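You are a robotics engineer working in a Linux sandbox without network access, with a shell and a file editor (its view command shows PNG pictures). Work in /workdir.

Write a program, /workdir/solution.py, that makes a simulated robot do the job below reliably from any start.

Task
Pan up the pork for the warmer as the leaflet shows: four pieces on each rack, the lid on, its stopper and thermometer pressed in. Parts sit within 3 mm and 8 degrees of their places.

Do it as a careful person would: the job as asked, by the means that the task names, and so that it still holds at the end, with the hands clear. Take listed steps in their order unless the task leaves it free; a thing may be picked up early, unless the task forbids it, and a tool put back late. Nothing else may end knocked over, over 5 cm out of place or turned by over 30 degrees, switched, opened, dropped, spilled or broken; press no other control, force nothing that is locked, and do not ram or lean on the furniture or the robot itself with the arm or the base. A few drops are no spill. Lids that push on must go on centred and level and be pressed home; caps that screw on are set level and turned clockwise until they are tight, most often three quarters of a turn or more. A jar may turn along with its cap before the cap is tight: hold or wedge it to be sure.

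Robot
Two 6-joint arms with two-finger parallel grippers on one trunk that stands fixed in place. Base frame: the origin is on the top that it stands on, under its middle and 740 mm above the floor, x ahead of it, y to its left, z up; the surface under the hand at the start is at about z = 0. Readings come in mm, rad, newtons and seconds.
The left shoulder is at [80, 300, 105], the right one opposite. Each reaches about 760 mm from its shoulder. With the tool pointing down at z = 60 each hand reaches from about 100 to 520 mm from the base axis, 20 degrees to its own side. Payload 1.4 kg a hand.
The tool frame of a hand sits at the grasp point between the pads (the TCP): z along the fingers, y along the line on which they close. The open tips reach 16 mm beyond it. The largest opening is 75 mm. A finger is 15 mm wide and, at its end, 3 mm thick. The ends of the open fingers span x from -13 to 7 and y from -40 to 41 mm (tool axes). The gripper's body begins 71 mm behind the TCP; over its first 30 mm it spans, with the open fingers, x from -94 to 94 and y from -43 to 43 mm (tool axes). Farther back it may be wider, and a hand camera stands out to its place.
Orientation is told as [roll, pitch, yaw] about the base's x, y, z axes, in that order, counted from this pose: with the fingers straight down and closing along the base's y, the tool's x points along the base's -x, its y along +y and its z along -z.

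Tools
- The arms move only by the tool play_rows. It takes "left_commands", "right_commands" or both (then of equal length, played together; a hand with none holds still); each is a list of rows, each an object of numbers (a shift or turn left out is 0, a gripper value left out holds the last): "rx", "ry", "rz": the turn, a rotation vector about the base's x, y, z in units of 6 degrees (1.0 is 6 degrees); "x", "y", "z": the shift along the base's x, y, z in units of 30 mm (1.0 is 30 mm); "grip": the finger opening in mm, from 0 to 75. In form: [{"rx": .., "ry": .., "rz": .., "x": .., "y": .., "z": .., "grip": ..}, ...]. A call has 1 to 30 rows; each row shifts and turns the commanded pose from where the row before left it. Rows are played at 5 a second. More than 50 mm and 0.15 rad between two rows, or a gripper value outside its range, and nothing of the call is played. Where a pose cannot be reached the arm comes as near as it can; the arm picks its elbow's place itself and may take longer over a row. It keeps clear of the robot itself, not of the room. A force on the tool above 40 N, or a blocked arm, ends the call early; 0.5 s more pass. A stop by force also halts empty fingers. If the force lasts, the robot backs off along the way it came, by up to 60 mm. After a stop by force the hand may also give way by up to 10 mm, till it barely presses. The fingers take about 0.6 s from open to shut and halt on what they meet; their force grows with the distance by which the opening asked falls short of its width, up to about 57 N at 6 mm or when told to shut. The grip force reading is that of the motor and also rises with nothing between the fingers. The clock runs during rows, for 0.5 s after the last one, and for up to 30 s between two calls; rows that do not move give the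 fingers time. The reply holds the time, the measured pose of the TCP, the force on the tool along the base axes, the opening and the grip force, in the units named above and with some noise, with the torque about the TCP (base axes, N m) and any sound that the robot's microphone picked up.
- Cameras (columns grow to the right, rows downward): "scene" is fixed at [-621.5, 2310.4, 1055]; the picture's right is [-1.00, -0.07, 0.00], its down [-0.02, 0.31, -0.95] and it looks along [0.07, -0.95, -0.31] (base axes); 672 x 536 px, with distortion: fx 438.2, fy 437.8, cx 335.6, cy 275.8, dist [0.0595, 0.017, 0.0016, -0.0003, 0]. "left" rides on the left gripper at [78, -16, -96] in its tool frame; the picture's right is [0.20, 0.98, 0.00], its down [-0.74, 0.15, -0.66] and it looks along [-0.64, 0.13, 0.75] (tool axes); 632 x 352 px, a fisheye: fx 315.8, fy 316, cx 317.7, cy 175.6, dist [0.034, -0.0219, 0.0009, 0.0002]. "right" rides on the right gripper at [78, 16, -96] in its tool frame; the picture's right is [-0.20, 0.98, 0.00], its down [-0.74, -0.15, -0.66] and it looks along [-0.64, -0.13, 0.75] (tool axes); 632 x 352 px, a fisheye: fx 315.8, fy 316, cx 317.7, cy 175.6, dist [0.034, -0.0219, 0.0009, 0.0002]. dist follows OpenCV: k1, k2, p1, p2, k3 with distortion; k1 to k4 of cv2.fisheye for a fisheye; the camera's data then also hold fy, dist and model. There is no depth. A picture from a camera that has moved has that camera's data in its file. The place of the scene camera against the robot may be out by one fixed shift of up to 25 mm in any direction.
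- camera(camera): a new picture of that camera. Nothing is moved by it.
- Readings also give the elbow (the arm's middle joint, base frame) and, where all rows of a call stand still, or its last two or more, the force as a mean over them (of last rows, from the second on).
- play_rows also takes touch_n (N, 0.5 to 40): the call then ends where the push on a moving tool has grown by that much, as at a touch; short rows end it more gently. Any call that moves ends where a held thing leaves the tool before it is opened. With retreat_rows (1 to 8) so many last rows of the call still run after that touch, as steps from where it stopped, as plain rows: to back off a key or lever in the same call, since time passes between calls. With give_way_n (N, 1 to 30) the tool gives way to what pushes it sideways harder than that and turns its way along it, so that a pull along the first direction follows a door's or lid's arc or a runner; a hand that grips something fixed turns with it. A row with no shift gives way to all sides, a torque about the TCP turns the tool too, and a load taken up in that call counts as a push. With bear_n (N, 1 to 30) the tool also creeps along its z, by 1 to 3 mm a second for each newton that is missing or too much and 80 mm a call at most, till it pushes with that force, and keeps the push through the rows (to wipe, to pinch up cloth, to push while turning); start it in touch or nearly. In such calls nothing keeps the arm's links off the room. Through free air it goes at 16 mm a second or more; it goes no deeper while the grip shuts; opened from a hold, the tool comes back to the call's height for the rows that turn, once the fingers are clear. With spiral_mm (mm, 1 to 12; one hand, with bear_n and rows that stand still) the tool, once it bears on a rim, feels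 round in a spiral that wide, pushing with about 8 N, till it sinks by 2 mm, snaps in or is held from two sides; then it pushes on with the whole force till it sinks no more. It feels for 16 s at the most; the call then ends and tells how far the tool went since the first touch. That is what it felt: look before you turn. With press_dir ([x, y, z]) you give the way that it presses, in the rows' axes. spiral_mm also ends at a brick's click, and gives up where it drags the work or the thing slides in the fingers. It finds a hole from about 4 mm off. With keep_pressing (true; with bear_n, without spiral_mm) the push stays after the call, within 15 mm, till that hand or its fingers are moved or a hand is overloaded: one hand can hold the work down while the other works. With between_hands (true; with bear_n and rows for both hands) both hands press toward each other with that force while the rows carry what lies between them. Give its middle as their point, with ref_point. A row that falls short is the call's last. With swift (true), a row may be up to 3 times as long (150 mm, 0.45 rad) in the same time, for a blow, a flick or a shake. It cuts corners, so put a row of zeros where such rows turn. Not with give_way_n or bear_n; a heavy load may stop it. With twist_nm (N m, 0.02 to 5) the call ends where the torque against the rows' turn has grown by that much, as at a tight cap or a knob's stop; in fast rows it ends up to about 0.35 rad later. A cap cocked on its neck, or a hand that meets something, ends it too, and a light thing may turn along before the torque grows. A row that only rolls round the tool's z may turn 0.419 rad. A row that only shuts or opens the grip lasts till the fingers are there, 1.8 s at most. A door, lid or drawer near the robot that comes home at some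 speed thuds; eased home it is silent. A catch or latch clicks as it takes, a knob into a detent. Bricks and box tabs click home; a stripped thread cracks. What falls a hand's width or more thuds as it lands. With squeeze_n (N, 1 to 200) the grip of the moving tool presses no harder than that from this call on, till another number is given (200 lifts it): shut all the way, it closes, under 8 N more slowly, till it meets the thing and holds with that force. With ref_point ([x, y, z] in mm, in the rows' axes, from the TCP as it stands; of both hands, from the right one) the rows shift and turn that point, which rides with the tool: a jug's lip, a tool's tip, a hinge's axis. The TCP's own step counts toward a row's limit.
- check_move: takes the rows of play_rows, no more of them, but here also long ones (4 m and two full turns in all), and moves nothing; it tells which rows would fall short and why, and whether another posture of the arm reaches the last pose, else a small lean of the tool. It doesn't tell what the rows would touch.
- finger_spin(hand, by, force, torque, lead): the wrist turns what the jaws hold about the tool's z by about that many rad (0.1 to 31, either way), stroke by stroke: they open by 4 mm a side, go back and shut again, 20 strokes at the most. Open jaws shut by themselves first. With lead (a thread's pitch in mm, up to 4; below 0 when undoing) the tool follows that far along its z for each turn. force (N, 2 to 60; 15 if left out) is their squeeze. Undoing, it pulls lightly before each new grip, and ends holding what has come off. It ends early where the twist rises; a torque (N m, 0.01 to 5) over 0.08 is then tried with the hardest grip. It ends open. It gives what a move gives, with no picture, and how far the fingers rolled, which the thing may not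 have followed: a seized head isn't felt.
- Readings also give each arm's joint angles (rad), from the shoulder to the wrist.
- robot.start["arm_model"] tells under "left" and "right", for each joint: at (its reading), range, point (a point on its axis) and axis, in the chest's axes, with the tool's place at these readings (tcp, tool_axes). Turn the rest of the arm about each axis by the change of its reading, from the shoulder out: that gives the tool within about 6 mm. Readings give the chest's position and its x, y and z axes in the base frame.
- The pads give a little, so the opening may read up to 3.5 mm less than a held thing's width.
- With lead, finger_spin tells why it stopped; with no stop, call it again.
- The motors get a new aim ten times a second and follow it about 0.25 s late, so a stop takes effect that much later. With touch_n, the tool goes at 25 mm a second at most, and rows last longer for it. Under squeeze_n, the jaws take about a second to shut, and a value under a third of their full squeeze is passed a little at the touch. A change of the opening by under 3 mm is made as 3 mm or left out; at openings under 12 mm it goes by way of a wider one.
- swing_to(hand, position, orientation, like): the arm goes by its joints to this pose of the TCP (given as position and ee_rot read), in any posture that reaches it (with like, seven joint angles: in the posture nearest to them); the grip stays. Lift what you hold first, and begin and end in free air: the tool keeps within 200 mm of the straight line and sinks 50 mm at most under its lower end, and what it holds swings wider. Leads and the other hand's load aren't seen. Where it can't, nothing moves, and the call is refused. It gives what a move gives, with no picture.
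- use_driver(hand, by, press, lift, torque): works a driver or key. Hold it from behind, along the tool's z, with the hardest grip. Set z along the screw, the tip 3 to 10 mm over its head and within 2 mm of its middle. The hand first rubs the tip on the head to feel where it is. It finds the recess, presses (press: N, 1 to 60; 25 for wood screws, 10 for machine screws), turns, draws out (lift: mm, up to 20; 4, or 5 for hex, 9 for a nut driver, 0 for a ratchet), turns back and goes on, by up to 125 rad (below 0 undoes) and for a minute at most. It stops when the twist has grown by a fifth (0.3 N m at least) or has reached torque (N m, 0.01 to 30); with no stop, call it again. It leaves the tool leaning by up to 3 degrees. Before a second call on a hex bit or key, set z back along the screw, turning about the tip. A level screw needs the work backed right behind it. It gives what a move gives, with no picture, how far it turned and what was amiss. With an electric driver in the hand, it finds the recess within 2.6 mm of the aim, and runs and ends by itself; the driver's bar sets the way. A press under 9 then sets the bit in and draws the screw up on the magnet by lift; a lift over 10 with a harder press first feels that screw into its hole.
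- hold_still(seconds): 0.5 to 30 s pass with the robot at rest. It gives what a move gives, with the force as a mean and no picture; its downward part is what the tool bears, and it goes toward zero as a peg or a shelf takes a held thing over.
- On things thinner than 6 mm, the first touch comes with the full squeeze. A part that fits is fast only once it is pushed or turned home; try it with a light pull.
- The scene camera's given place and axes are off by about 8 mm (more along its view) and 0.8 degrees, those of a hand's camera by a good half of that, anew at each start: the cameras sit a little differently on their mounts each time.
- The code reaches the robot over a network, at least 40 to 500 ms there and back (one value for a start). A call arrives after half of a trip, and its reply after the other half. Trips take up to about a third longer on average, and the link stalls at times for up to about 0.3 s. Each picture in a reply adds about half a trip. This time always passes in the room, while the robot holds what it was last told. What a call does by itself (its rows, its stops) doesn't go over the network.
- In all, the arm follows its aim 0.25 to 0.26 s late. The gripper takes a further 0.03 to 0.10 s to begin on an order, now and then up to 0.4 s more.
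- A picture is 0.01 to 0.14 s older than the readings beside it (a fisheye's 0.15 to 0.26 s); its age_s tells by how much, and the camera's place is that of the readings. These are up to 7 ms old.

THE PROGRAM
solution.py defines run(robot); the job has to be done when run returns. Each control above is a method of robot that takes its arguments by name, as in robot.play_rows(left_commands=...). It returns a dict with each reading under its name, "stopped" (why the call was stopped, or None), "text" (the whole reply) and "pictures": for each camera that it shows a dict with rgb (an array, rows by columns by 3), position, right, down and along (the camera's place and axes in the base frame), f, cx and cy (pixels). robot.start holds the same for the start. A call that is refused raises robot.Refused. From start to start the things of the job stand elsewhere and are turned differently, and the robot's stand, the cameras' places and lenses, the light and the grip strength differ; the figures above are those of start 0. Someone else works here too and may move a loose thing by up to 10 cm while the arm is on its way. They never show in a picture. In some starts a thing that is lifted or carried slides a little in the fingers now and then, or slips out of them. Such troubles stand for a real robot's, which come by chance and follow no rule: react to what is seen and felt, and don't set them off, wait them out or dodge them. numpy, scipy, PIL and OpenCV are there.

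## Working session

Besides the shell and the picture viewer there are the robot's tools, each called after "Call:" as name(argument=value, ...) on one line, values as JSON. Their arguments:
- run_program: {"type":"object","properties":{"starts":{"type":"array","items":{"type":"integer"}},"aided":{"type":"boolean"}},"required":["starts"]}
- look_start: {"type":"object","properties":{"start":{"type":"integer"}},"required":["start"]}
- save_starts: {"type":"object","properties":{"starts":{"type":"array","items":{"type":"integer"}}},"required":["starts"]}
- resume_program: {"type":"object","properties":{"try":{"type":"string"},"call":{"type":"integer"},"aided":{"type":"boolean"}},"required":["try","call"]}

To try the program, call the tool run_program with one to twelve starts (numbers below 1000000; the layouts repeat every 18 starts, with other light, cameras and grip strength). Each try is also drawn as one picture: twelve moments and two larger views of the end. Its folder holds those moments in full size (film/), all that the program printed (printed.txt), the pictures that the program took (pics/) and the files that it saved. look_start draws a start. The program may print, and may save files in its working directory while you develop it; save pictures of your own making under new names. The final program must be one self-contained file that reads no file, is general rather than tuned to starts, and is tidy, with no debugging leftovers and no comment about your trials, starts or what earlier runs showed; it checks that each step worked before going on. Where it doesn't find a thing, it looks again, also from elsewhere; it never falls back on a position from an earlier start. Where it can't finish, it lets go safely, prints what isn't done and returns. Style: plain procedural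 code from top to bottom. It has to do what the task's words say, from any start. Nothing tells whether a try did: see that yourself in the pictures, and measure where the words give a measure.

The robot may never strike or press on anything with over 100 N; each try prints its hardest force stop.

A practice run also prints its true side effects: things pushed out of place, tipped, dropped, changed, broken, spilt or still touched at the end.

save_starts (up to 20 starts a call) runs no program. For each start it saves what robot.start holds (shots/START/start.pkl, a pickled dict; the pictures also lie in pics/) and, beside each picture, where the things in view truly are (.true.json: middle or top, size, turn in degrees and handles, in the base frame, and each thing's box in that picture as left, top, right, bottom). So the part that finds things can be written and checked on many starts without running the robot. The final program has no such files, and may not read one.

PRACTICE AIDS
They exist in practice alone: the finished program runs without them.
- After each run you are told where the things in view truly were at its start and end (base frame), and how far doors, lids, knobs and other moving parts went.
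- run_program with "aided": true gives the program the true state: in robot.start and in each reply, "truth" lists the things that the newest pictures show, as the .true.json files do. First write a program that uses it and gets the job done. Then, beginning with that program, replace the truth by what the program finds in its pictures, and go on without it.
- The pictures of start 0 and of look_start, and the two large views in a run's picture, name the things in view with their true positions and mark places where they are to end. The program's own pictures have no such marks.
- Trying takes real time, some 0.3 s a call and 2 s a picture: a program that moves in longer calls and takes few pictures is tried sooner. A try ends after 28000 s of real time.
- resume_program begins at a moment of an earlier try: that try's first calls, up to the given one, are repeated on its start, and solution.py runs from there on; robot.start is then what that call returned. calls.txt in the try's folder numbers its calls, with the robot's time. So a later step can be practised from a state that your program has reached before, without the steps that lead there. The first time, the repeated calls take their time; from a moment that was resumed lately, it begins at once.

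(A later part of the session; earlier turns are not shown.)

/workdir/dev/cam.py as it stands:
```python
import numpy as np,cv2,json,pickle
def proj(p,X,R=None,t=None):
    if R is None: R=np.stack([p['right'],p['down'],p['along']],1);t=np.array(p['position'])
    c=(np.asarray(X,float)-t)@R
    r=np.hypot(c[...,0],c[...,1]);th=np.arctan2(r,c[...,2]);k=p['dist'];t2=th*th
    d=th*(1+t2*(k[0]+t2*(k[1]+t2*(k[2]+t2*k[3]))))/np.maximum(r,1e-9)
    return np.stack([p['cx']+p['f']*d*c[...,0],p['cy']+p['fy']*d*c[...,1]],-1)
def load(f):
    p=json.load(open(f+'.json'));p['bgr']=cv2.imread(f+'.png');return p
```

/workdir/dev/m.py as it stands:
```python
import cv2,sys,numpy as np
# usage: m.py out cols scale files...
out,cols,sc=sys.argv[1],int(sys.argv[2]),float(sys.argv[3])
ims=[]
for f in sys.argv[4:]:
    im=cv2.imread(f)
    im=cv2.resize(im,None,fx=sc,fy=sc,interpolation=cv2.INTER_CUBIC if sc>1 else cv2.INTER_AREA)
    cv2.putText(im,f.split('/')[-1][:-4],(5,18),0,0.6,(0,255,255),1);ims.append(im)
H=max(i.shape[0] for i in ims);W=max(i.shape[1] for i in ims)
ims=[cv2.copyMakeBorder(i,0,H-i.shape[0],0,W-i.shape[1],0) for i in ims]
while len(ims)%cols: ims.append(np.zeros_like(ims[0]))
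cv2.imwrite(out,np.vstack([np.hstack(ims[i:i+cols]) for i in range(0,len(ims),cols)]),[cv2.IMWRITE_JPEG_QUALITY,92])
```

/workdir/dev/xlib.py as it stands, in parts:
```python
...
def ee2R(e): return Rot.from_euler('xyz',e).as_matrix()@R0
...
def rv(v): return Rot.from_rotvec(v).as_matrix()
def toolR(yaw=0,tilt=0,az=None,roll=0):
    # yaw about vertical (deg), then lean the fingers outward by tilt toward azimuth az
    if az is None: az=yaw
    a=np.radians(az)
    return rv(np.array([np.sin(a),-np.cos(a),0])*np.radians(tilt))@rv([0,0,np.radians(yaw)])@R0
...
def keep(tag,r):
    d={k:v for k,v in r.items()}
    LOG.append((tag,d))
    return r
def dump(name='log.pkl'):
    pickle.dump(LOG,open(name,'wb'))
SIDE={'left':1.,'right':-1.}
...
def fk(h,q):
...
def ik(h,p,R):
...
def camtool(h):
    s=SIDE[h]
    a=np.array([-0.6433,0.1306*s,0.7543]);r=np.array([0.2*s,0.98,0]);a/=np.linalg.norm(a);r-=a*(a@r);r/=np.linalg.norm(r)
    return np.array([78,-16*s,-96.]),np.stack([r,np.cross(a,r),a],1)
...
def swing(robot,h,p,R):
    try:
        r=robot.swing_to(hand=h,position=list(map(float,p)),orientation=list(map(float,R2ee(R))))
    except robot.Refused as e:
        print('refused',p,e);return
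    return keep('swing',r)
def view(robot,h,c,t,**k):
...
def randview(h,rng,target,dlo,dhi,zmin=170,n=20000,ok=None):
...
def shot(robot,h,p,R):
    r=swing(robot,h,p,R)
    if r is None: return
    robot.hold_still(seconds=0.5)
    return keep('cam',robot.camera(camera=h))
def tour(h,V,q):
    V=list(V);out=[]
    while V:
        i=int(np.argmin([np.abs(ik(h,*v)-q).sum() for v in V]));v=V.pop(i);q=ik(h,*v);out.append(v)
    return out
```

View /workdir/v/a.jpg

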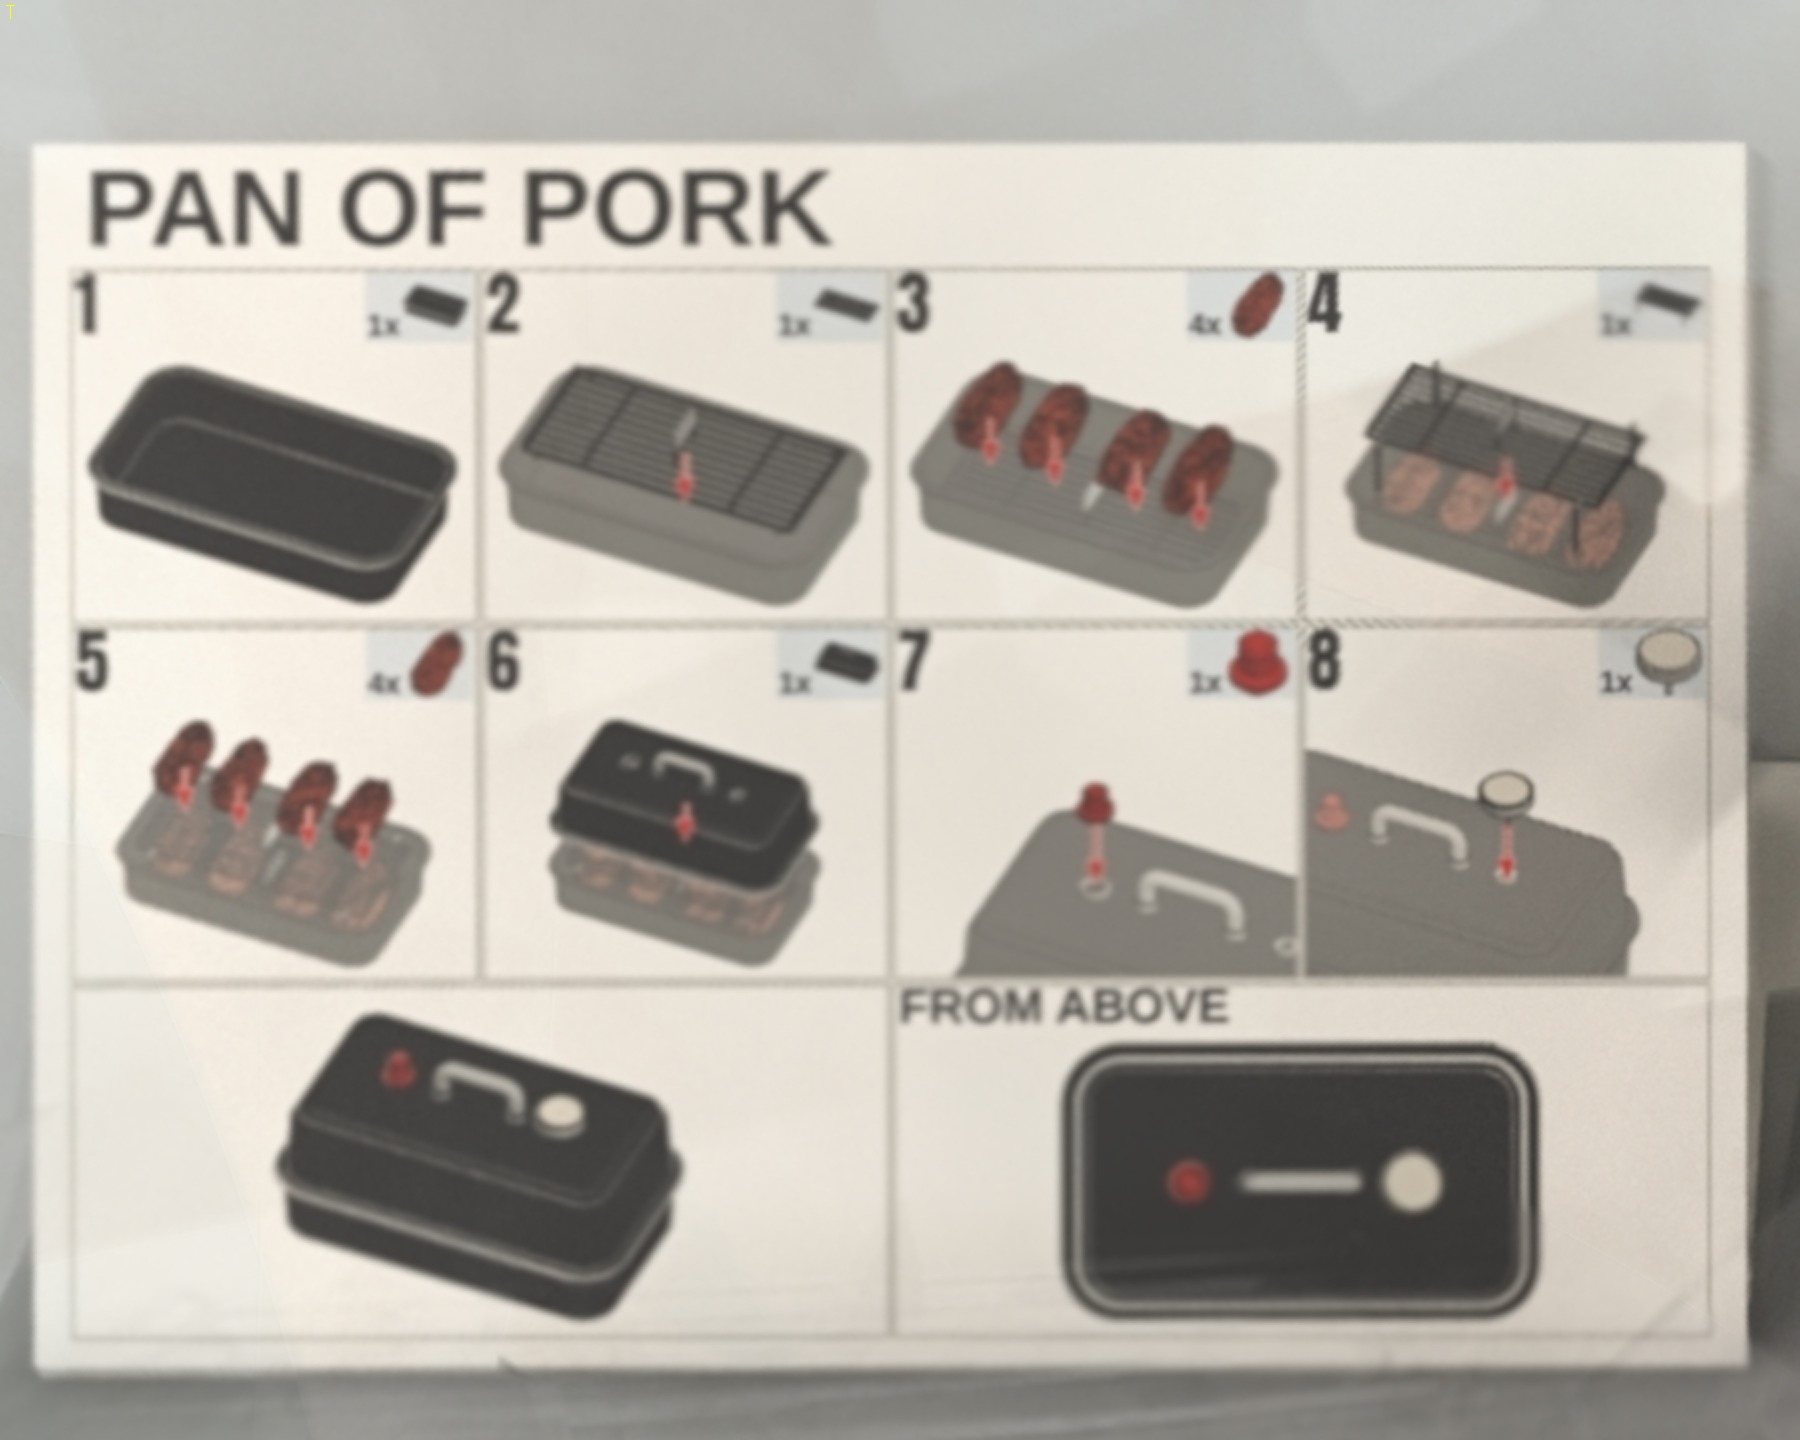

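```bash
cd /workdir; cat > dev/lfit.py <<'E'
import sys;sys.path.insert(0,'dev')
from lcal import *
V,T=pickle.load(open('dev/lcal2.pkl','rb'))
sc=420/429.;c0=np.array([(32+1748)/8-U0,(143+1367)/8-V0,0])
def chain(h,q):
    s=SIDE[h];out=[]
    R=rv([0,0,-s*q[0]]);p=np.array([60,300*s,105.]);out.append((p,np.array([0,0,-s])));p=p+R@[20,0,0]
    y=R[:,1];out.append((p,y));R=R@rv([0,q[1],0]);p=p+R@[0,0,264]
    out.append((p,y));R=R@rv([0,q[2],0]);p=p+R@[-60,0,245]
    out.append((p,y));R=R@rv([0,q[3],0]);p=p+R@[0,0,74]
    out.append((p,-s*R[:,0]));R=R@rv([-s*(q[4]-np.pi/2),0,0])
    out.append((p,-s*R[:,2]));R=R@rv([0,0,-s*q[5]])
    return out,p+R@[44,0,166.3],R
def torques(h,q):
    J,p,R=chain(h,q)
    M=[(1,(J[1][0]+J[2][0])/2,1.47),(2,(J[2][0]+J[3][0])/2,0.98),(3,(J[3][0]+J[4][0])/2,0.46),(4,J[4][0]+R[:,2]*10,0.35),(5,J[4][0]+R@[3,0,80],0.6)]
    return np.array([sum(np.cross(c-J[i][0],[0,0,-9.81e-3*m])@J[i][1] for k,c,m in M if k>=i) for i in range(6)])
pc,Rc=camtool('left')
for run in('runs/004_start4','runs/004_start11'):
    U=[v for v in V if v['run']==run and v.get('n',0)>40]
    for v in U:
        F=v['F'];v['Rl']=F[1].T@v['R'];v['tl']=(F[1].T@(v['t']-F[0])-c0)*sc
        v['q6']=np.delete(v['q'],2);v['tau']=torques('left',v['q6']);v['dir']=np.sign(np.delete(v['q']-v['qprev'],2))
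        v['pt'],v['Rt']=fk('left',v['q6'])
    print('cam nominal',np.mean([v['Rt'].T@(v['t0']-v['pt']) for v in U],0),np.std([v['Rt'].T@(v['t0']-v['pt']) for v in U],0),np.degrees(np.mean([Rot.from_matrix(v['Rt'].T@v['R0']@Rc.T).as_rotvec() for v in U],0)))
    c=U[0]['F'][0];a=np.radians(62);up=np.array([np.cos(a),0,np.sin(a)]);ex=np.array([0,-1.,0]);FR=np.stack([ex,-up,np.cross(ex,-up)],1);Ft=np.array([c[0]-96.5+70.5,c[1],132.5])
    names=dict(off=6,cam=6,leaf=6,grav=6,back=6,sgn=6,gain=6,tcp=3)
    def model(P,v):
        q=v['q6']+np.radians(P['off']+P['grav']*v['tau']+P['back']*v['dir']+P['sgn']*np.tanh(v['tau']/0.05)+P['gain']*(v['q6']-[0,.45,1.35,1.35,1.57,0]))
        p,R=fk('left',q);return p,R
    def fit(use,show=False):
        def unpack(x):
            P={k:np.zeros(n) for k,n in names.items()};i=0
            for k in use: P[k]=x[i:i+names[k]];i+=names[k]
            return P
        def res(x,raw=False):
            P=unpack(x);out=[]
            Rl=rv(np.radians(P['leaf'][:3]))@FR;tl=Ft+P['leaf'][3:]
            for v in U:
                p,R=model(P,v);Rn=v['Rt'].T@v['R0'];tn=v['Rt'].T@(v['t0']-v['pt'])
                Rm=R@rv(np.radians(P['cam'][:3]))@Rn;tm=p+R@(tn+P['cam'][3:])
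                out.append(np.r_[np.degrees(Rot.from_matrix(Rl@v['Rl']@Rm.T).as_rotvec()),(Rl@v['tl']+tl-tm)/5])
            return np.array(out) if raw else np.r_[np.ravel(out),x*0.01,P['leaf'][:3]*1,P['leaf'][3:]*0.2]
        r=least_squares(res,np.zeros(sum(names[k] for k in use)),loss='soft_l1',f_scale=.3);E=res(r.x,True)
        print(use,'rms',np.sqrt((E**2).mean(0))*[1,1,1,5,5,5])
        if show:
            for k in use: print('   ',k,unpack(r.x)[k])
        return unpack(r.x),E
    print(run,len(U),'tau std',np.std([v['tau'] for v in U],0))
    fit(['leaf'],1);fit(['leaf','cam'],1);fit(['leaf','cam','off'],1);P,E=fit(['leaf','cam','off','grav'],1);fit(['leaf','cam','off','grav','back'],1);P,E=fit(['leaf','cam','off','grav','sgn'],1);fit(['leaf','cam','off','grav','gain'],1)
E
time python3 dev/lfit.py
```

```text
cam nominal [ 78.74 -16.34 -97.41] [1.   1.4  1.53] [-0.03 -0.03 -0.19]
runs/004_start4 44 tau std [0.   2.62 0.4  0.3  0.24 0.01]
['leaf'] rms [0.7  0.79 1.05 5.85 3.55 7.8 ]
    leaf [ 1.62  4.65 -0.05  1.96 -3.16 -9.37]
['leaf', 'cam'] rms [0.98 0.79 0.82 4.21 2.58 3.39]
    leaf [ 0.37  3.7   0.49  0.91 -6.14 -4.94]
    cam [ 0.34 -0.26 -1.59 -4.81 -3.16 -5.65]
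['leaf', 'cam', 'off'] rms [0.17 0.14 0.19 0.82 0.79 0.92]
    leaf [ 0.16  2.97  0.51  6.57  0.24 -4.19]
    cam [ -0.07  -0.01  -9.02  -8.28 -17.36  -2.36]
    off [-1.17  0.62 -0.2  -1.16 -2.41 -7.31]
['leaf', 'cam', 'off', 'grav'] rms [0.07 0.1  0.13 0.82 0.72 0.43]
    leaf [ 0.04  3.15  0.55  5.73  0.21 -7.35]
    cam [ -0.05   0.04  -7.66  -7.52 -14.56  -2.09]
    off [-1.21  0.22  0.01 -1.51 -2.4  -5.95]
    grav [-0.    0.05  0.02  0.29  0.58  3.3 ]
['leaf', 'cam', 'off', 'grav', 'back'] rms [0.07 0.11 0.13 0.81 0.7  0.4 ]
    leaf [ 0.04  3.15  0.55  5.77  0.21 -7.31]
    cam [ -0.05   0.05  -8.02  -7.67 -15.29  -2.09]
    off [-1.21  0.25 -0.06 -1.5  -2.4  -6.31]
    grav [0.   0.05 0.03 0.29 0.61 3.16]
    back [-0.03  0.   -0.03 -0.01  0.    0.01]
['leaf', 'cam', 'off', 'grav', 'sgn'] rms [0.07 0.1  0.13 0.82 0.73 0.44]
    leaf [ 0.04  3.16  0.55  5.65  0.21 -7.38]
    cam [ -0.05   0.03  -7.68  -7.53 -14.61  -2.11]
    off [-1.21  0.1   0.04 -0.78 -2.4  -5.97]
    grav [ 0.    0.05  0.01  0.31  0.22 -0.04]
    sgn [ 0.    0.1   0.04 -0.74  0.11  0.18]
['leaf', 'cam', 'off', 'grav', 'gain'] rms [0.08 0.08 0.12 0.72 0.78 0.53]
    leaf [ 0.12  3.04  0.58  4.86  0.19 -5.42]
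    cam [ -0.05   0.04  -7.68  -7.53 -14.62  -2.05]
    off [-1.13  0.15 -0.07 -1.48 -2.4  -5.98]
    grav [0.   0.03 0.06 0.22 0.69 0.18]
    gain [ 0.22  0.12 -0.14 -0.1   0.18 -0.04]
cam nominal [ 78.6  -16.79 -97.  ] [1.36 1.46 0.82] [-0.05 -0.04 -0.25]
runs/004_start11 45 tau std [0.   2.76 0.45 0.3  0.25 0.01]
['leaf'] rms [0.56 0.89 1.03 2.53 5.7  8.5 ]
    leaf [-2.8   1.72  1.13  6.02 -1.71  1.01]
['leaf', 'cam'] rms [0.65 1.02 0.65 3.5  2.8  3.31]
    leaf [-1.06  1.86 -0.04  4.07 -1.25  3.04]
    cam [-0.02 -0.31  2.19  1.49 10.27 -3.18]
['leaf', 'cam', 'off'] rms [0.13 0.15 0.14 0.62 0.65 0.66]
    leaf [ 0.08  2.11  0.05  0.46 -0.09  1.81]
    cam [ 0.47 -0.24  2.36  2.16  9.91 -4.53]
    off [ 1.1  -0.19  0.43  0.37  2.43  0.03]
['leaf', 'cam', 'off', 'grav'] rms [0.07 0.1  0.12 0.56 0.63 0.57]
    leaf [ 0.09  2.29  0.04  0.01 -0.1  -0.42]
    cam [ 0.46 -0.19  4.98  2.37 15.54 -4.25]
    off [ 1.09 -0.37  0.62  0.13  2.43  2.65]
    grav [ 0.    0.04 -0.    0.29  0.45  2.8 ]
['leaf', 'cam', 'off', 'grav', 'back'] rms [0.08 0.09 0.11 0.52 0.54 0.57]
    leaf [ 0.1   2.3   0.04  0.06 -0.09 -0.55]
    cam [ 0.46 -0.19  4.25  2.38 13.96 -4.23]
    off [ 1.09 -0.35  0.57  0.14  2.44  1.91]
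    grav [0.   0.04 0.01 0.27 0.52 2.3 ]
    back [-0.07 -0.01 -0.01 -0.01  0.01 -0.02]
['leaf', 'cam', 'off', 'grav', 'sgn'] rms [0.07 0.1  0.12 0.55 0.62 0.56]
    leaf [ 0.09  2.29  0.04  0.02 -0.1  -0.42]
    cam [ 0.46 -0.2   5.05  2.35 15.67 -4.24]
    off [ 1.09 -0.43  0.33  0.1   2.43  2.71]
    grav [-0.    0.04 -0.01  0.29  0.25 -0.08]
    sgn [-0.    0.07  0.33  0.03  0.06  0.14]
['leaf', 'cam', 'off', 'grav', 'gain'] rms [0.07 0.1  0.12 0.58 0.62 0.54]
    leaf [ 0.09  2.28  0.04 -0.2  -0.12 -0.25]
    cam [ 0.45 -0.19  4.57  2.33 14.66 -4.36]
    off [ 1.1  -0.76  0.62  0.15  2.42  2.24]
    grav [-0.    0.08  0.02  0.21  0.46  2.44]
    gain [ 0.04 -0.35 -0.16 -0.07  0.02 -0.  ]
real	0m26.559s
user	0m37.900s
sys	0m0.078s
```

```bash
cd /workdir; cat > dev/mount.py <<'E'
import sys;sys.path.insert(0,'dev')
from xlib import *
np.set_printoptions(precision=4,suppress=True,linewidth=200)
for h in SIDE:
    A=[];B=[];I=[]
    for s in range(18):
        d=pickle.load(open(f'shots/{s}/start.pkl','rb'));p=d['pictures'][h]
        R=ee2R(d[h+'_ee_rot']);A.append(R.T@(p['position']-d[h+'_position']));B.append(R.T@np.stack([p['right'],p['down'],p['along']],1));I.append([p['f'],p['fy'],p['cx'],p['cy'],*p['dist'],*p['rgb'].shape[:2]])
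    print(np.mean(A,0),np.std(A,0));print(np.mean(B,0).T,np.std(B,0).max(),camtool(h)[1].T,np.mean(I,0),np.std(I,0),sep='\n')
E
python3 dev/mount.py
```

```text
[ 78.2545 -16.7824 -95.6075] [1.3434 1.4221 0.284 ]
[[ 0.2031  0.9792 -0.    ]
 [-0.7386  0.1532 -0.6565]
 [-0.6429  0.1334  0.7543]]
0.0011827497400742728
[[ 0.1995  0.9799  0.0005]
 [-0.7391  0.1508 -0.6565]
 [-0.6433  0.1306  0.7544]]
[315.8    316.     317.7    175.6      0.034   -0.0219   0.0009   0.0002 352.     632.    ]
[0. 0. 0. 0. 0. 0. 0. 0. 0. 0.]
[ 78.0636  15.9476 -96.5639] [0.9543 0.7246 0.688 ]
[[-0.2025  0.9793  0.    ]
 [-0.7385 -0.1526 -0.6567]
 [-0.6431 -0.133   0.7541]]
0.0011523395236989586
[[-0.1995  0.9799 -0.0005]
 [-0.7391 -0.1508 -0.6565]
 [-0.6433 -0.1306  0.7544]]
[315.8    316.     317.7    175.6      0.034   -0.0219   0.0009   0.0002 352.     632.    ]
[0. 0. 0. 0. 0. 0. 0. 0. 0. 0.]
```

```bash
cd /workdir; cat > dev/mount.py <<'E'
import sys;sys.path.insert(0,'dev')
from xlib import *
np.set_printoptions(precision=2,suppress=True,linewidth=200)
for s in range(0,18,2):
    d=pickle.load(open(f'shots/{s}/start.pkl','rb'))
    print(s,[ (ee2R(d[h+'_ee_rot']).T@(d['pictures'][h]['position']-d[h+'_position'])) for h in SIDE])
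for run in('runs/003_start4','runs/004_start4'):
  L=pickle.load(open(run+'/log.pkl','rb'))
  for (t0,d),(t,c) in list(zip(L,L[1:]))[:24]:
    if t=='cam' and 'left' in c['pictures']:
        p=c['pictures']['left'];R=ee2R(d['left_ee_rot']);e=p['position']-d['left_position']-R@[78,-16,-96]
        print(R.T@e,e,np.degrees(Rot.from_matrix(R.T@np.stack([p['right'],p['down'],p['along']],1)@camtool('left')[1].T).as_rotvec()),p['age_s'])
E
python3 dev/mount.py
```

```text
0 [array([ 78.05, -18.04, -95.67]), array([ 77.98,  15.64, -96.68])]
2 [array([ 78.76, -18.05, -95.84]), array([ 78.07,  15.24, -96.68])]
4 [array([ 79.61, -17.38, -95.57]), array([ 78.73,  15.38, -96.51])]
6 [array([ 78.6 , -18.48, -95.49]), array([ 78.32,  15.22, -97.02])]
8 [array([ 77.14, -18.39, -95.65]), array([ 74.95,  14.93, -93.82])]
10 [array([ 78.05, -14.13, -95.43]), array([ 78.21,  17.23, -96.79])]
12 [array([ 77.82, -14.88, -96.05]), array([ 78.14,  16.88, -96.79])]
14 [array([ 76.73, -17.08, -96.03]), array([ 77.67,  15.95, -96.86])]
16 [array([ 77.72, -18.48, -95.56]), array([ 78.07,  15.04, -96.91])]
[ 0.4  -1.63 -1.45] [-1.9  -1.15 -0.04] [-0.17  0.07 -0.28] 0.183
[-0.22 -1.68 -0.19] [-0.92 -0.85 -1.16] [-0.15  0.   -0.32] 0.182
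[-0.86 -0.91 -1.2 ] [-1.02 -1.4  -0.13] [-0.19 -0.16  0.09] 0.174
[ 1.39 -2.44 -1.74] [-3.21  0.35 -0.7 ] [ 0.01  0.08 -0.33] 0.19
[ 1.28 -2.   -0.44] [-2.31 -0.3  -0.65] [-0.08  0.21 -0.33] 0.172
[-0.3  -1.86 -0.42] [-1.39 -1.14 -0.72] [-0.03 -0.04 -0.14] 0.175
[ 0.07 -1.24 -1.52] [-1.67 -0.94  0.42] [-0.35  0.37 -0.3 ] 0.17
[ 0.9  -1.77  0.46] [-1.63 -0.71 -0.99] [ 0.11  0.02 -0.24] 0.162
[ 2.84 -1.22 -0.56] [-1.04 -2.87  0.74] [-0.07  0.5  -0.5 ] 0.161
[ 1.76  1.27 -0.74] [-1.77 -1.44  0.22] [ 0.04  0.03 -0.26] 0.177
[ 1.93  0.86 -0.82] [-1.47 -1.72 -0.1 ] [-0.03 -0.01 -0.16] 0.169
[ 1.78  0.26 -0.87] [-1.52 -1.24 -0.39] [-0.03 -0.09 -0.25] 0.162
[0.78 1.3  0.05] [-1.15 -0.59 -0.8 ] [-0.06 -0.13 -0.4 ] 0.183
[ 1.28  1.78 -0.58] [-1.35 -1.72 -0.6 ] [-0.01 -0.01 -0.12] 0.178
[ 1.81 -0.05 -1.37] [-1.12 -1.95 -0.29] [ 0.01  0.03 -0.28] 0.189
[ 1.37  0.27 -1.57] [-1.61 -1.3  -0.32] [-0.08 -0.12 -0.27] 0.164
[ 1.34  0.02 -1.95] [-1.91 -1.17 -0.78] [ 0.01 -0.02 -0.17] 0.172
[ 0.68  1.12 -1.51] [-1.15 -1.55 -0.52] [ 0.07 -0.08 -0.09] 0.167
[ 1.46  0.8  -1.99] [-2.2  -1.36 -0.17] [ 0.17 -0.06  0.08] 0.172
[-0.16  1.1  -1.8 ] [-1.62 -1.15 -0.72] [-0.16  0.06 -0.15] 0.17
[ 0.49  0.57 -1.71] [-1.06 -1.51 -0.27] [-0.02 -0.02 -0.31] 0.171
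[-0.07  3.81 -1.24] [ 0.04 -1.87 -3.54] [-0.3  -0.16  0.41] 0.18
```

```bash
cd /workdir; python3 - <<'E'
s=open('dev/xlib.py').read()
s=s.replace("    robot.hold_still(seconds=0.5)\n","    keep('hold',robot.hold_still(seconds=0.5))\n")
s=s.replace("    return keep('swing',r)","    r['cmd']=(h,np.array(p),R)\n    return keep('swing',r)")
s+='''
def row(dp=(0,0,0),dr=(0,0,0),grip=None):
    d=dict(x=dp[0]/30,y=dp[1]/30,z=dp[2]/30,rx=np.degrees(dr[0])/6,ry=np.degrees(dr[1])/6,rz=np.degrees(dr[2])/6)
    if grip is not None: d['grip']=grip
    return {k:float(v) for k,v in d.items()}
def play(robot,h,rows,**k):
    r=robot.play_rows(**{h+'_commands':rows},**k);r['rows']=(h,rows)
    return keep('rows',r)
'''
open('dev/xlib.py','w').write(s)
E
cat > dev/e3.py <<'E'
def run(robot):
    keep('start',robot.start)
    T={t['name']:np.array(t['centre']) for t in robot.start['truth']}
    swing(robot,'left',(400,300,230),toolR(0,20))
    swing(robot,'right',(300,-400,230),toolR(-20,20))
    rng=np.random.default_rng(1)
    for h,items in(('left',[('small roaster pan',14,220,380,170),('domed pan lid',12,170,330,170),('low pan rack',8,170,300,130),('tall pan rack',10,170,300,160),('pork piece',0,0,0,0),('leaflet',6,250,400,170)]),
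                   ('right',[('small roaster pan',8,250,450,190),('cooling grate',14,170,330,110),('vent stopper',5,140,230,100),('pan thermometer',5,140,230,90)])):
        V=[]
        for name,n,lo,hi,zm in items:
            for _ in range(n):
                t=T[name]+([*rng.uniform(-100,100,2),20] if name=='cooling grate' else 0)
                v=randview(h,rng,t,lo,hi,zmin=zm,n=60000,ok=lambda p,R,c:(p[1]>50 if h=='left' else p[1]<150))
                if v: V.append(v)
        V=tour(h,V,ik(h,(400,300*SIDE[h],230),toolR(0,20)))
        for v in V:
            shot(robot,h,*v)
        shot(robot,h,(520,300*SIDE[h],280),toolR(0,50))
        for g in(60,44,25,12,5,0):
            play(robot,h,[row(grip=g)]*4);keep('cam',robot.camera(camera=h))
        play(robot,h,[row(grip=75)]*4)
        swing(robot,h,(300,280*SIDE[h],180),toolR(0,20));keep('hold',robot.hold_still(seconds=1))
        if h=='left':
            for ax in range(3):
                for sg in(1,-1):
                    for _ in range(6):
                        d=np.zeros(3);d[ax]=sg*1.5
                        r=play(robot,h,[row(d),row()]);print(d,r[h+'_position'],r[h+'_ee_rot'],r[h+'_wrist_force'])
            for _ in range(3): r=keep('hold',robot.hold_still(seconds=2));print(r[h+'_position'],r[h+'_ee_rot'])
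        swing(robot,h,(250,500*SIDE[h],250),toolR(40*SIDE[h],30))
    dump()
E
cat dev/xlib.py dev/e3.py > solution.py
```

```text
(no output)
```

Call:
run_program(starts=[4], aided=true)

```text
start 4: the program ran to its end; ended at 393 s after 319 calls; force stops 0; side effects: none; picture: runs/005_start4/film.png
truly, at the start (base frame, mm): small roaster pan middle [318.0, 266.0, 30.0], turned -92.0 degrees; low pan rack middle [205.0, 690.0, 21.0], turned -110.0 degrees; tall pan rack middle [432.0, 593.0, 47.0], turned -82.0 degrees; pork piece middle [256.0, 10.0, 38.0], turned 9.0 degrees; pork piece middle [264.0, -65.0, 38.0], turned 2.0 degrees; pork piece middle [158.0, -42.0, 20.0], turned -90.0 degrees; pork piece middle [253.0, -211.0, 38.0], turned -179.0 degrees; pork piece middle [391.0, 25.0, 38.0], turned 3.0 degrees; pork piece middle [399.0, -51.0, 38.0], turned 10.0 degrees; pork piece middle [419.0, -156.0, 38.0], turned 151.0 degrees; pork piece middle [385.0, -306.0, 20.0], turned -8.0 degrees; domed pan lid middle [534.0, 250.0, 57.0], turned -93.0 degrees; vent stopper middle [612.0, 28.0, 15.0], turned -97.0 degrees; pan thermometer middle [660.0, -154.0, 19.0], turned -102.0 degrees; cooling grate middle [335.0, -96.0, 9.0], turned -84.0 degrees; leaflet middle [661.0, 640.0, 133.0], turned -90.0 degrees
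truly, at the end (base frame, mm): small roaster pan middle [318.0, 266.0, 30.0], turned -92.0 degrees; low pan rack middle [205.0, 690.0, 21.0], turned -110.0 degrees; tall pan rack middle [432.0, 593.0, 47.0], turned -82.0 degrees; pork piece middle [256.0, 10.0, 38.0], turned 9.0 degrees; pork piece middle [264.0, -65.0, 38.0], turned 2.0 degrees; pork piece middle [253.0, -211.0, 38.0], turned -179.0 degrees; pork piece middle [391.0, 25.0, 38.0], turned 3.0 degrees; pork piece middle [399.0, -51.0, 38.0], turned 10.0 degrees; pork piece middle [419.0, -156.0, 38.0], turned 151.0 degrees; pork piece middle [385.0, -306.0, 20.0], turned -8.0 degrees; domed pan lid middle [527.0, 279.0, 57.0], turned -97.0 degrees; vent stopper middle [612.0, 28.0, 15.0], turned -97.0 degrees; pan thermometer middle [660.0, -154.0, 19.0], turned -102.0 degrees
2, 0.003] [0.1, -0.2, -0.3]
[-1.5  0.   0. ] [306.8, 280.0, 178.9] [0.0, -0.342, 0.003] [-0.4, 0.7, 0.3]
[-1.5  0.   0. ] [306.6, 280.1, 179.4] [0.0, -0.346, 0.003] [0.5, 0.1, 0.2]
[-1.5  0.   0. ] [306.1, 279.8, 181.0] [0.0, -0.35, 0.002] [-0.2, -0.2, -0.3]
[-1.5  0.   0. ] [304.2, 280.0, 180.3] [0.0, -0.35, 0.003] [0.6, 0.0, 0.8]
[-1.5  0.   0. ] [303.4, 279.5, 181.0] [-0.002, -0.352, 0.002] [-0.2, 0.9, 0.7]
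[-1.5  0.   0. ] [301.8, 279.8, 180.1] [0.0, -0.35, 0.003] [1.4, 0.6, 0.4]
[0.  1.5 0. ] [301.6, 280.5, 180.6] [0.0, -0.352, 0.003] [0.1, -0.6, -0.2]
[0.  1.5 0. ] [301.2, 281.9, 180.0] [0.002, -0.351, 0.005] [-0.6, -0.5, -1.7]
[0.  1.5 0. ] [301.5, 284.1, 180.0] [0.004, -0.351, 0.005] [-0.5, -0.1, 0.1]
[0.  1.5 0. ] [301.3, 285.9, 180.1] [0.005, -0.351, 0.005] [1.0, -0.4, 0.1]
[0.  1.5 0. ] [301.3, 286.8, 180.1] [0.005, -0.351, 0.003] [-0.3, -0.1, -0.7]
[0.  1.5 0. ] [301.5, 289.1, 179.9] [0.005, -0.351, 0.005] [0.7, -0.7, -0.4]
[ 0.  -1.5  0. ] [301.3, 288.3, 180.2] [0.005, -0.351, 0.003] [0.6, 0.1, -0.4]
[ 0.  -1.5  0. ] [301.3, 287.4, 180.1] [0.004, -0.351, 0.002] [0.7, 0.1, -0.2]
[ 0.  -1.5  0. ] [301.2, 285.0, 180.4] [0.002, -0.351, 0.0] [0.5, 0.5, 0.1]
[ 0.  -1.5  0. ] [301.0, 282.9, 180.2] [0.0, -0.351, 0.0] [-0.1, 0.8, 0.1]
[ 0.  -1.5  0. ] [301.1, 281.7, 180.3] [0.0, -0.351, 0.002] [-0.3, 0.3, 0.1]
[ 0.  -1.5  0. ] [300.8, 280.4, 180.3] [0.0, -0.351, 0.002] [-0.6, -0.1, 1.1]
[0.  0.  1.5] [300.3, 280.5, 180.1] [-0.001, -0.349, 0.002] [-0.8, -0.7, -0.1]
[0.  0.  1.5] [300.1, 280.0, 181.6] [-0.001, -0.349, 0.002] [-0.4, 0.1, 0.1]
[0.  0.  1.5] [300.0, 280.2, 183.6] [-0.002, -0.351, 0.002] [-0.2, -0.1, -0.2]
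[0.  0.  1.5] [299.7, 279.9, 185.1] [-0.002, -0.351, 0.002] [0.2, 0.3, -0.5]
[0.  0.  1.5] [299.9, 280.3, 186.6] [-0.002, -0.351, 0.002] [-0.3, -0.6, -0.6]
[0.  0.  1.5] [299.8, 280.3, 187.9] [-0.002, -0.351, 0.002] [0.5, 0.3, -0.7]
[ 0.   0.  -1.5] [299.7, 280.4, 188.3] [-0.002, -0.353, 0.003] [0.9, -0.1, -0.4]
[ 0.   0.  -1.5] [299.6, 280.4, 187.4] [-0.002, -0.351, 0.003] [0.1, 0.1, 0.6]
[ 0.   0.  -1.5] [300.1, 280.4, 185.8] [-0.002, -0.351, 0.003] [0.9, -0.3, 1.0]
[ 0.   0.  -1.5] [299.7, 280.1, 184.4] [-0.001, -0.347, 0.002] [-0.6, 0.5, 1.3]
[ 0.   0.  -1.5] [300.3, 280.3, 182.4] [-0.001, -0.347, 0.004] [0.8, -0.1, 0.3]
[ 0.   0.  -1.5] [299.9, 280.5, 180.6] [-0.002, -0.344, 0.004] [0.3, 0.1, -0.9]
[299.8, 280.5, 180.6] [-0.002, -0.344, 0.004]
[299.8, 280.5, 180.5] [-0.002, -0.344, 0.004]
[299.8, 280.5, 180.5] [-0.002, -0.344, 0.004]
```

```bash
cd /workdir; python3 - <<'E'
import pickle,numpy as np
L=pickle.load(open('runs/005_start4/log.pkl','rb'))
last=None
for i,(t,d) in enumerate(L):
    for x in d.get('truth',[]):
        if x['name']=='domed pan lid' and (x['centre'],x['yaw'])!=last:
            last=(x['centre'],x['yaw']);print(i,t,last,d.get('clock'),[ (L[j][1].get('left_position'),L[j][1].get('left_wrist_force')) for j in (i-3,i-2,i-1,i)])
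E
python3 dev/m.py v/a.jpg 3 1 $(ls runs/005_start4/pics/*_left.png | tail -6) $(ls runs/005_start4/pics/*_right.png | tail -6)
```

```text
0 start ([534.0, 250.0, 57.0], -93.0) 0.0 [([249.7, 500.0, 249.9], [0.9, 0.1, -0.1]), ([249.7, 500.0, 249.9], [-0.4, -0.1, 0.1]), ([249.8, 500.0, 249.9], [-0.9, 0.0, 0.0]), ([396.1, 296.5, 102.1], [-0.1, -0.6, 0.5])]
280 swing ([530.0, 262.0, 57.0], -95.0) 346.2 [([249.8, 500.3, 249.7], [0.4, -0.6, -0.3]), ([249.9, 500.1, 249.7], [-0.2, -0.3, 0.0]), (None, None), ([249.5, 500.5, 249.7], [-0.3, -0.7, 0.4])]
283 swing ([527.0, 279.0, 57.0], -97.0) 350.0 [([249.5, 500.5, 249.7], [-0.3, -0.7, 0.4]), ([249.8, 500.2, 249.7], [-0.3, -0.5, 0.1]), (None, None), ([249.9, 500.1, 249.7], [0.7, -0.4, 0.3])]
```

View /workdir/v/a.jpg

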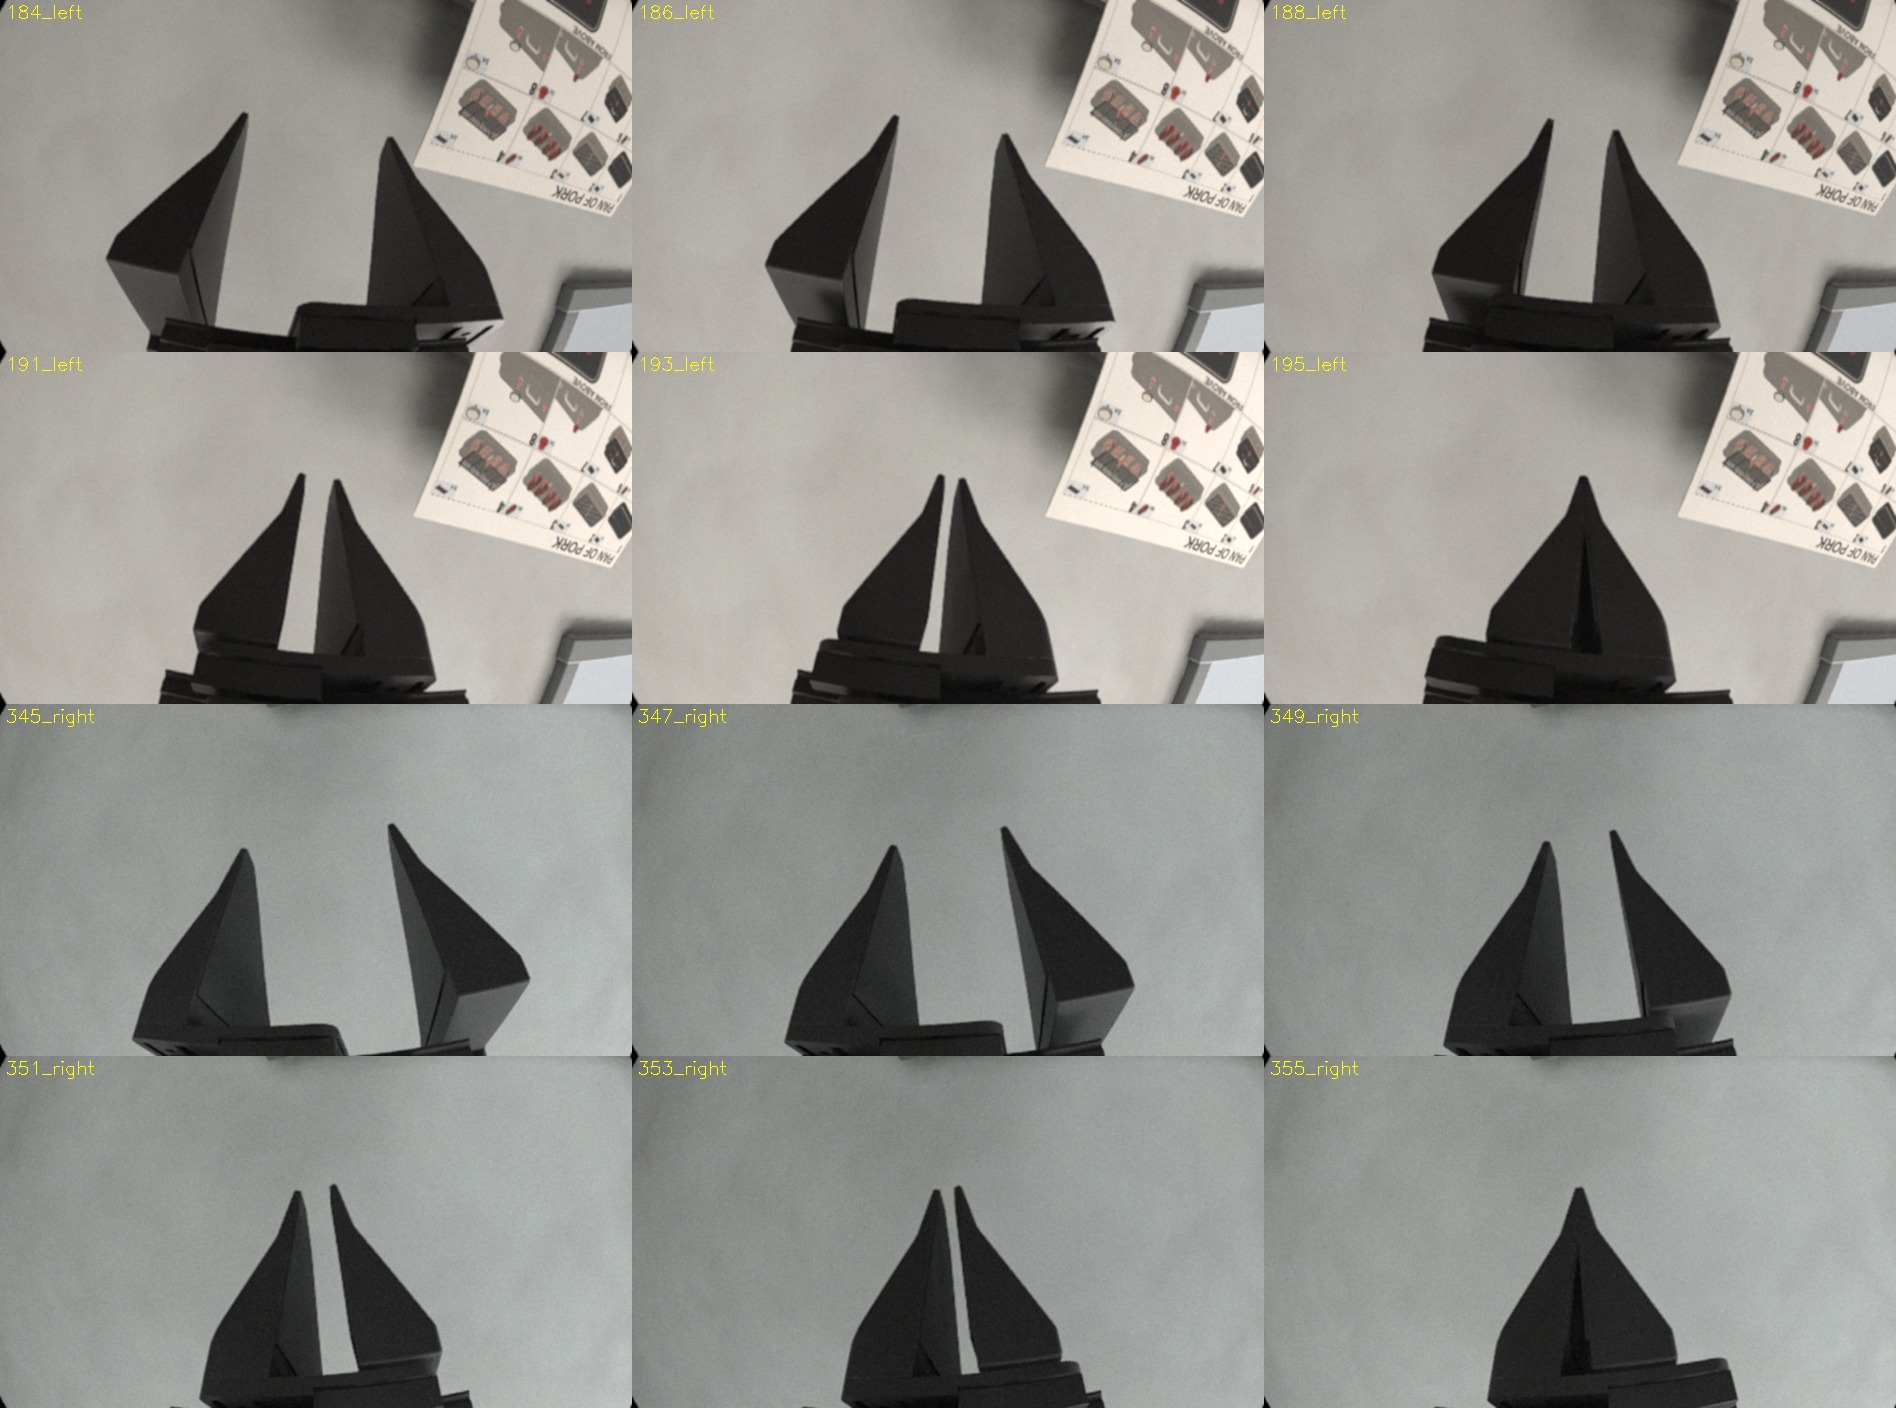

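```bash
cd /workdir; python3 - <<'E'
import pickle,numpy as np
L=pickle.load(open('runs/005_start4/log.pkl','rb'))
for i in(277,280,283): print(L[i][1]['right_position'],L[i][1]['right_ee_rot'],L[i][1]['right_wrist_force'])
E
cat > dev/lfit2.py <<'E'
import sys;sys.path.insert(0,'dev')
from lcal import *
exec(open('dev/lfit.py').read().split("pc,Rc=camtool")[0])
Rc=np.array([[0.2028,0.9792,0],[-0.7386,0.1529,-0.6566],[-0.643,0.1332,0.7542]]).T;Rc=Rot.from_matrix(Rc).as_matrix();pc=np.array([78,-16.2,-96.3])
for run in('runs/004_start4','runs/004_start11'):
    U=[v for v in V if v['run']==run and v.get('n',0)>40]
    for v in U:
        F=v['F'];v['Rl']=F[1].T@v['R'];v['tl']=(F[1].T@(v['t']-F[0])-c0)*sc
        v['pt'],v['Rt']=fk('left',v['q']);v['e']=v['t0']-v['R0']@Rc.T@pc-v['pt']
    b=np.median([v['e'] for v in U],0)
    for v in U:
        v['q6']=ik('left',v['pt']+v['e']-b,v['R0']@Rc.T);v['tau']=torques('left',v['q6'])
    c=U[0]['F'][0];a=np.radians(62);up=np.array([np.cos(a),0,np.sin(a)]);ex=np.array([0,-1.,0]);FR=np.stack([ex,-up,np.cross(ex,-up)],1);Ft=np.array([c[0]-96.5+70.5,c[1],132.5])
    names=dict(off=6,cam=6,leaf=6,grav=6,sgn=6,sc=1)
    def fit(use):
        def unpack(x):
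            P={k:np.zeros(n) for k,n in names.items()};i=0
            for k in use: P[k]=x[i:i+names[k]];i+=names[k]
            return P
        def res(x,raw=False):
            P=unpack(x);out=[]
            Rl=rv(np.radians(P['leaf'][:3]))@FR;tl=Ft+P['leaf'][3:]
            for v in U:
                p,R=fk('left',v['q6']+np.radians(P['off']+P['grav']*v['tau']+P['sgn']*np.tanh(v['tau']/0.03)))
                Rm=R@rv(np.radians(P['cam'][:3]))@Rc;tm=p+R@(pc+P['cam'][3:])
                dr=Rot.from_matrix(Rl@v['Rl']@Rm.T).as_rotvec();dt=Rl@v['tl']*(1+P['sc']/100)+tl-tm
                out.append(np.r_[np.degrees(dr),(dt+np.cross(dr,tl-tm)*0.7)/4])
            return np.array(out) if raw else np.r_[np.ravel(out),x*0.01,P['cam'][:3]*0.25,P['cam'][3:]*0.03]
        r=least_squares(res,np.zeros(sum(names[k] for k in use)),loss='soft_l1',f_scale=.3);E=res(r.x,True)
        print(use,'rms',np.sqrt((E**2).mean(0))*[1,1,1,4,4,4])
        for k in use: print('   ',k,unpack(r.x)[k])
        return unpack(r.x)
    P=fit(['leaf','cam','off','grav','sc']);fit(['leaf','cam','off','sgn','sc']);fit(['leaf','cam','off','grav','sgn','sc'])
    pickle.dump(P,open('dev/cal_%s.pkl'%run.split('_')[1],'wb'))
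E
python3 dev/lfit2.py
```

```text
[581.3, -6.8, 108.3] [-1.04, 0.028, 1.379] [-1.1, -0.4, 1.0]
[570.6, 44.7, 131.8] [-1.073, 0.23, 1.506] [1.6, -1.7, 1.1]
[320.2, 145.5, 194.7] [0.41, 0.604, -0.524] [2.5, 2.7, 0.9]
['leaf', 'cam', 'off', 'grav', 'sc'] rms [0.07 0.11 0.13 0.81 0.89 0.53]
    leaf [-0.04  3.29  0.72  7.77  3.94 -9.85]
    cam [-0.02  0.06 -0.02 -4.12  1.05 -1.75]
    off [-1.37  0.56 -0.31 -1.7  -2.38  1.69]
    grav [-0.    0.06  0.06  0.41  0.74  1.81]
    sc [0.29]
['leaf', 'cam', 'off', 'sgn', 'sc'] rms [0.14 0.13 0.17 0.97 1.12 0.86]
    leaf [ 0.11  3.1   0.57  9.47  2.87 -7.35]
    cam [-0.05 -0.01 -0.02 -3.99  0.95 -1.99]
    off [-1.22  0.55 -0.17 -0.7  -2.38  1.66]
    sgn [ 0.    0.55 -0.17 -0.67  0.05  0.21]
    sc [0.26]
['leaf', 'cam', 'off', 'grav', 'sgn', 'sc'] rms [0.06 0.1  0.12 0.79 0.92 0.51]
    leaf [-0.04  3.3   0.72  7.56  3.85 -9.84]
    cam [-0.02  0.06 -0.02 -4.11  1.05 -1.84]
    off [-1.37  0.25 -0.1  -0.84 -2.37  1.68]
    grav [-0.    0.06  0.05  0.42  0.56 -0.33]
    sgn [ 0.    0.25 -0.1  -0.86  0.07  0.07]
    sc [0.29]
['leaf', 'cam', 'off', 'grav', 'sc'] rms [0.06 0.09 0.11 0.49 0.9  0.33]
    leaf [ 0.07  2.41 -0.05  2.7   0.26 -1.29]
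    cam [ 0.46 -0.2  -0.15  2.11  4.48 -3.98]
    off [ 1.22 -0.16  0.26  0.19  2.42 -2.45]
    grav [0.   0.04 0.04 0.3  0.68 2.29]
    sc [0.27]
['leaf', 'cam', 'off', 'sgn', 'sc'] rms [0.11 0.13 0.12 0.58 0.91 0.57]
    leaf [ 0.08  2.18 -0.08  3.26 -0.13  1.25]
    cam [ 0.48 -0.26 -0.15  2.16  4.52 -4.3 ]
    off [ 1.27 -0.02  0.1   0.32  2.45 -2.44]
    sgn [-0.    0.09  0.1   0.11  0.06  0.16]
    sc [0.25]
['leaf', 'cam', 'off', 'grav', 'sgn', 'sc'] rms [0.06 0.09 0.11 0.5  0.89 0.32]
    leaf [ 0.07  2.41 -0.04  2.65  0.35 -1.38]
    cam [ 0.46 -0.2  -0.15  2.13  4.47 -4.05]
    off [ 1.21 -0.21  0.14  0.14  2.42 -2.45]
    grav [0.   0.04 0.04 0.27 0.74 0.58]
    sgn [ 0.    0.05  0.14  0.06 -0.01  0.06]
    sc [0.28]
```

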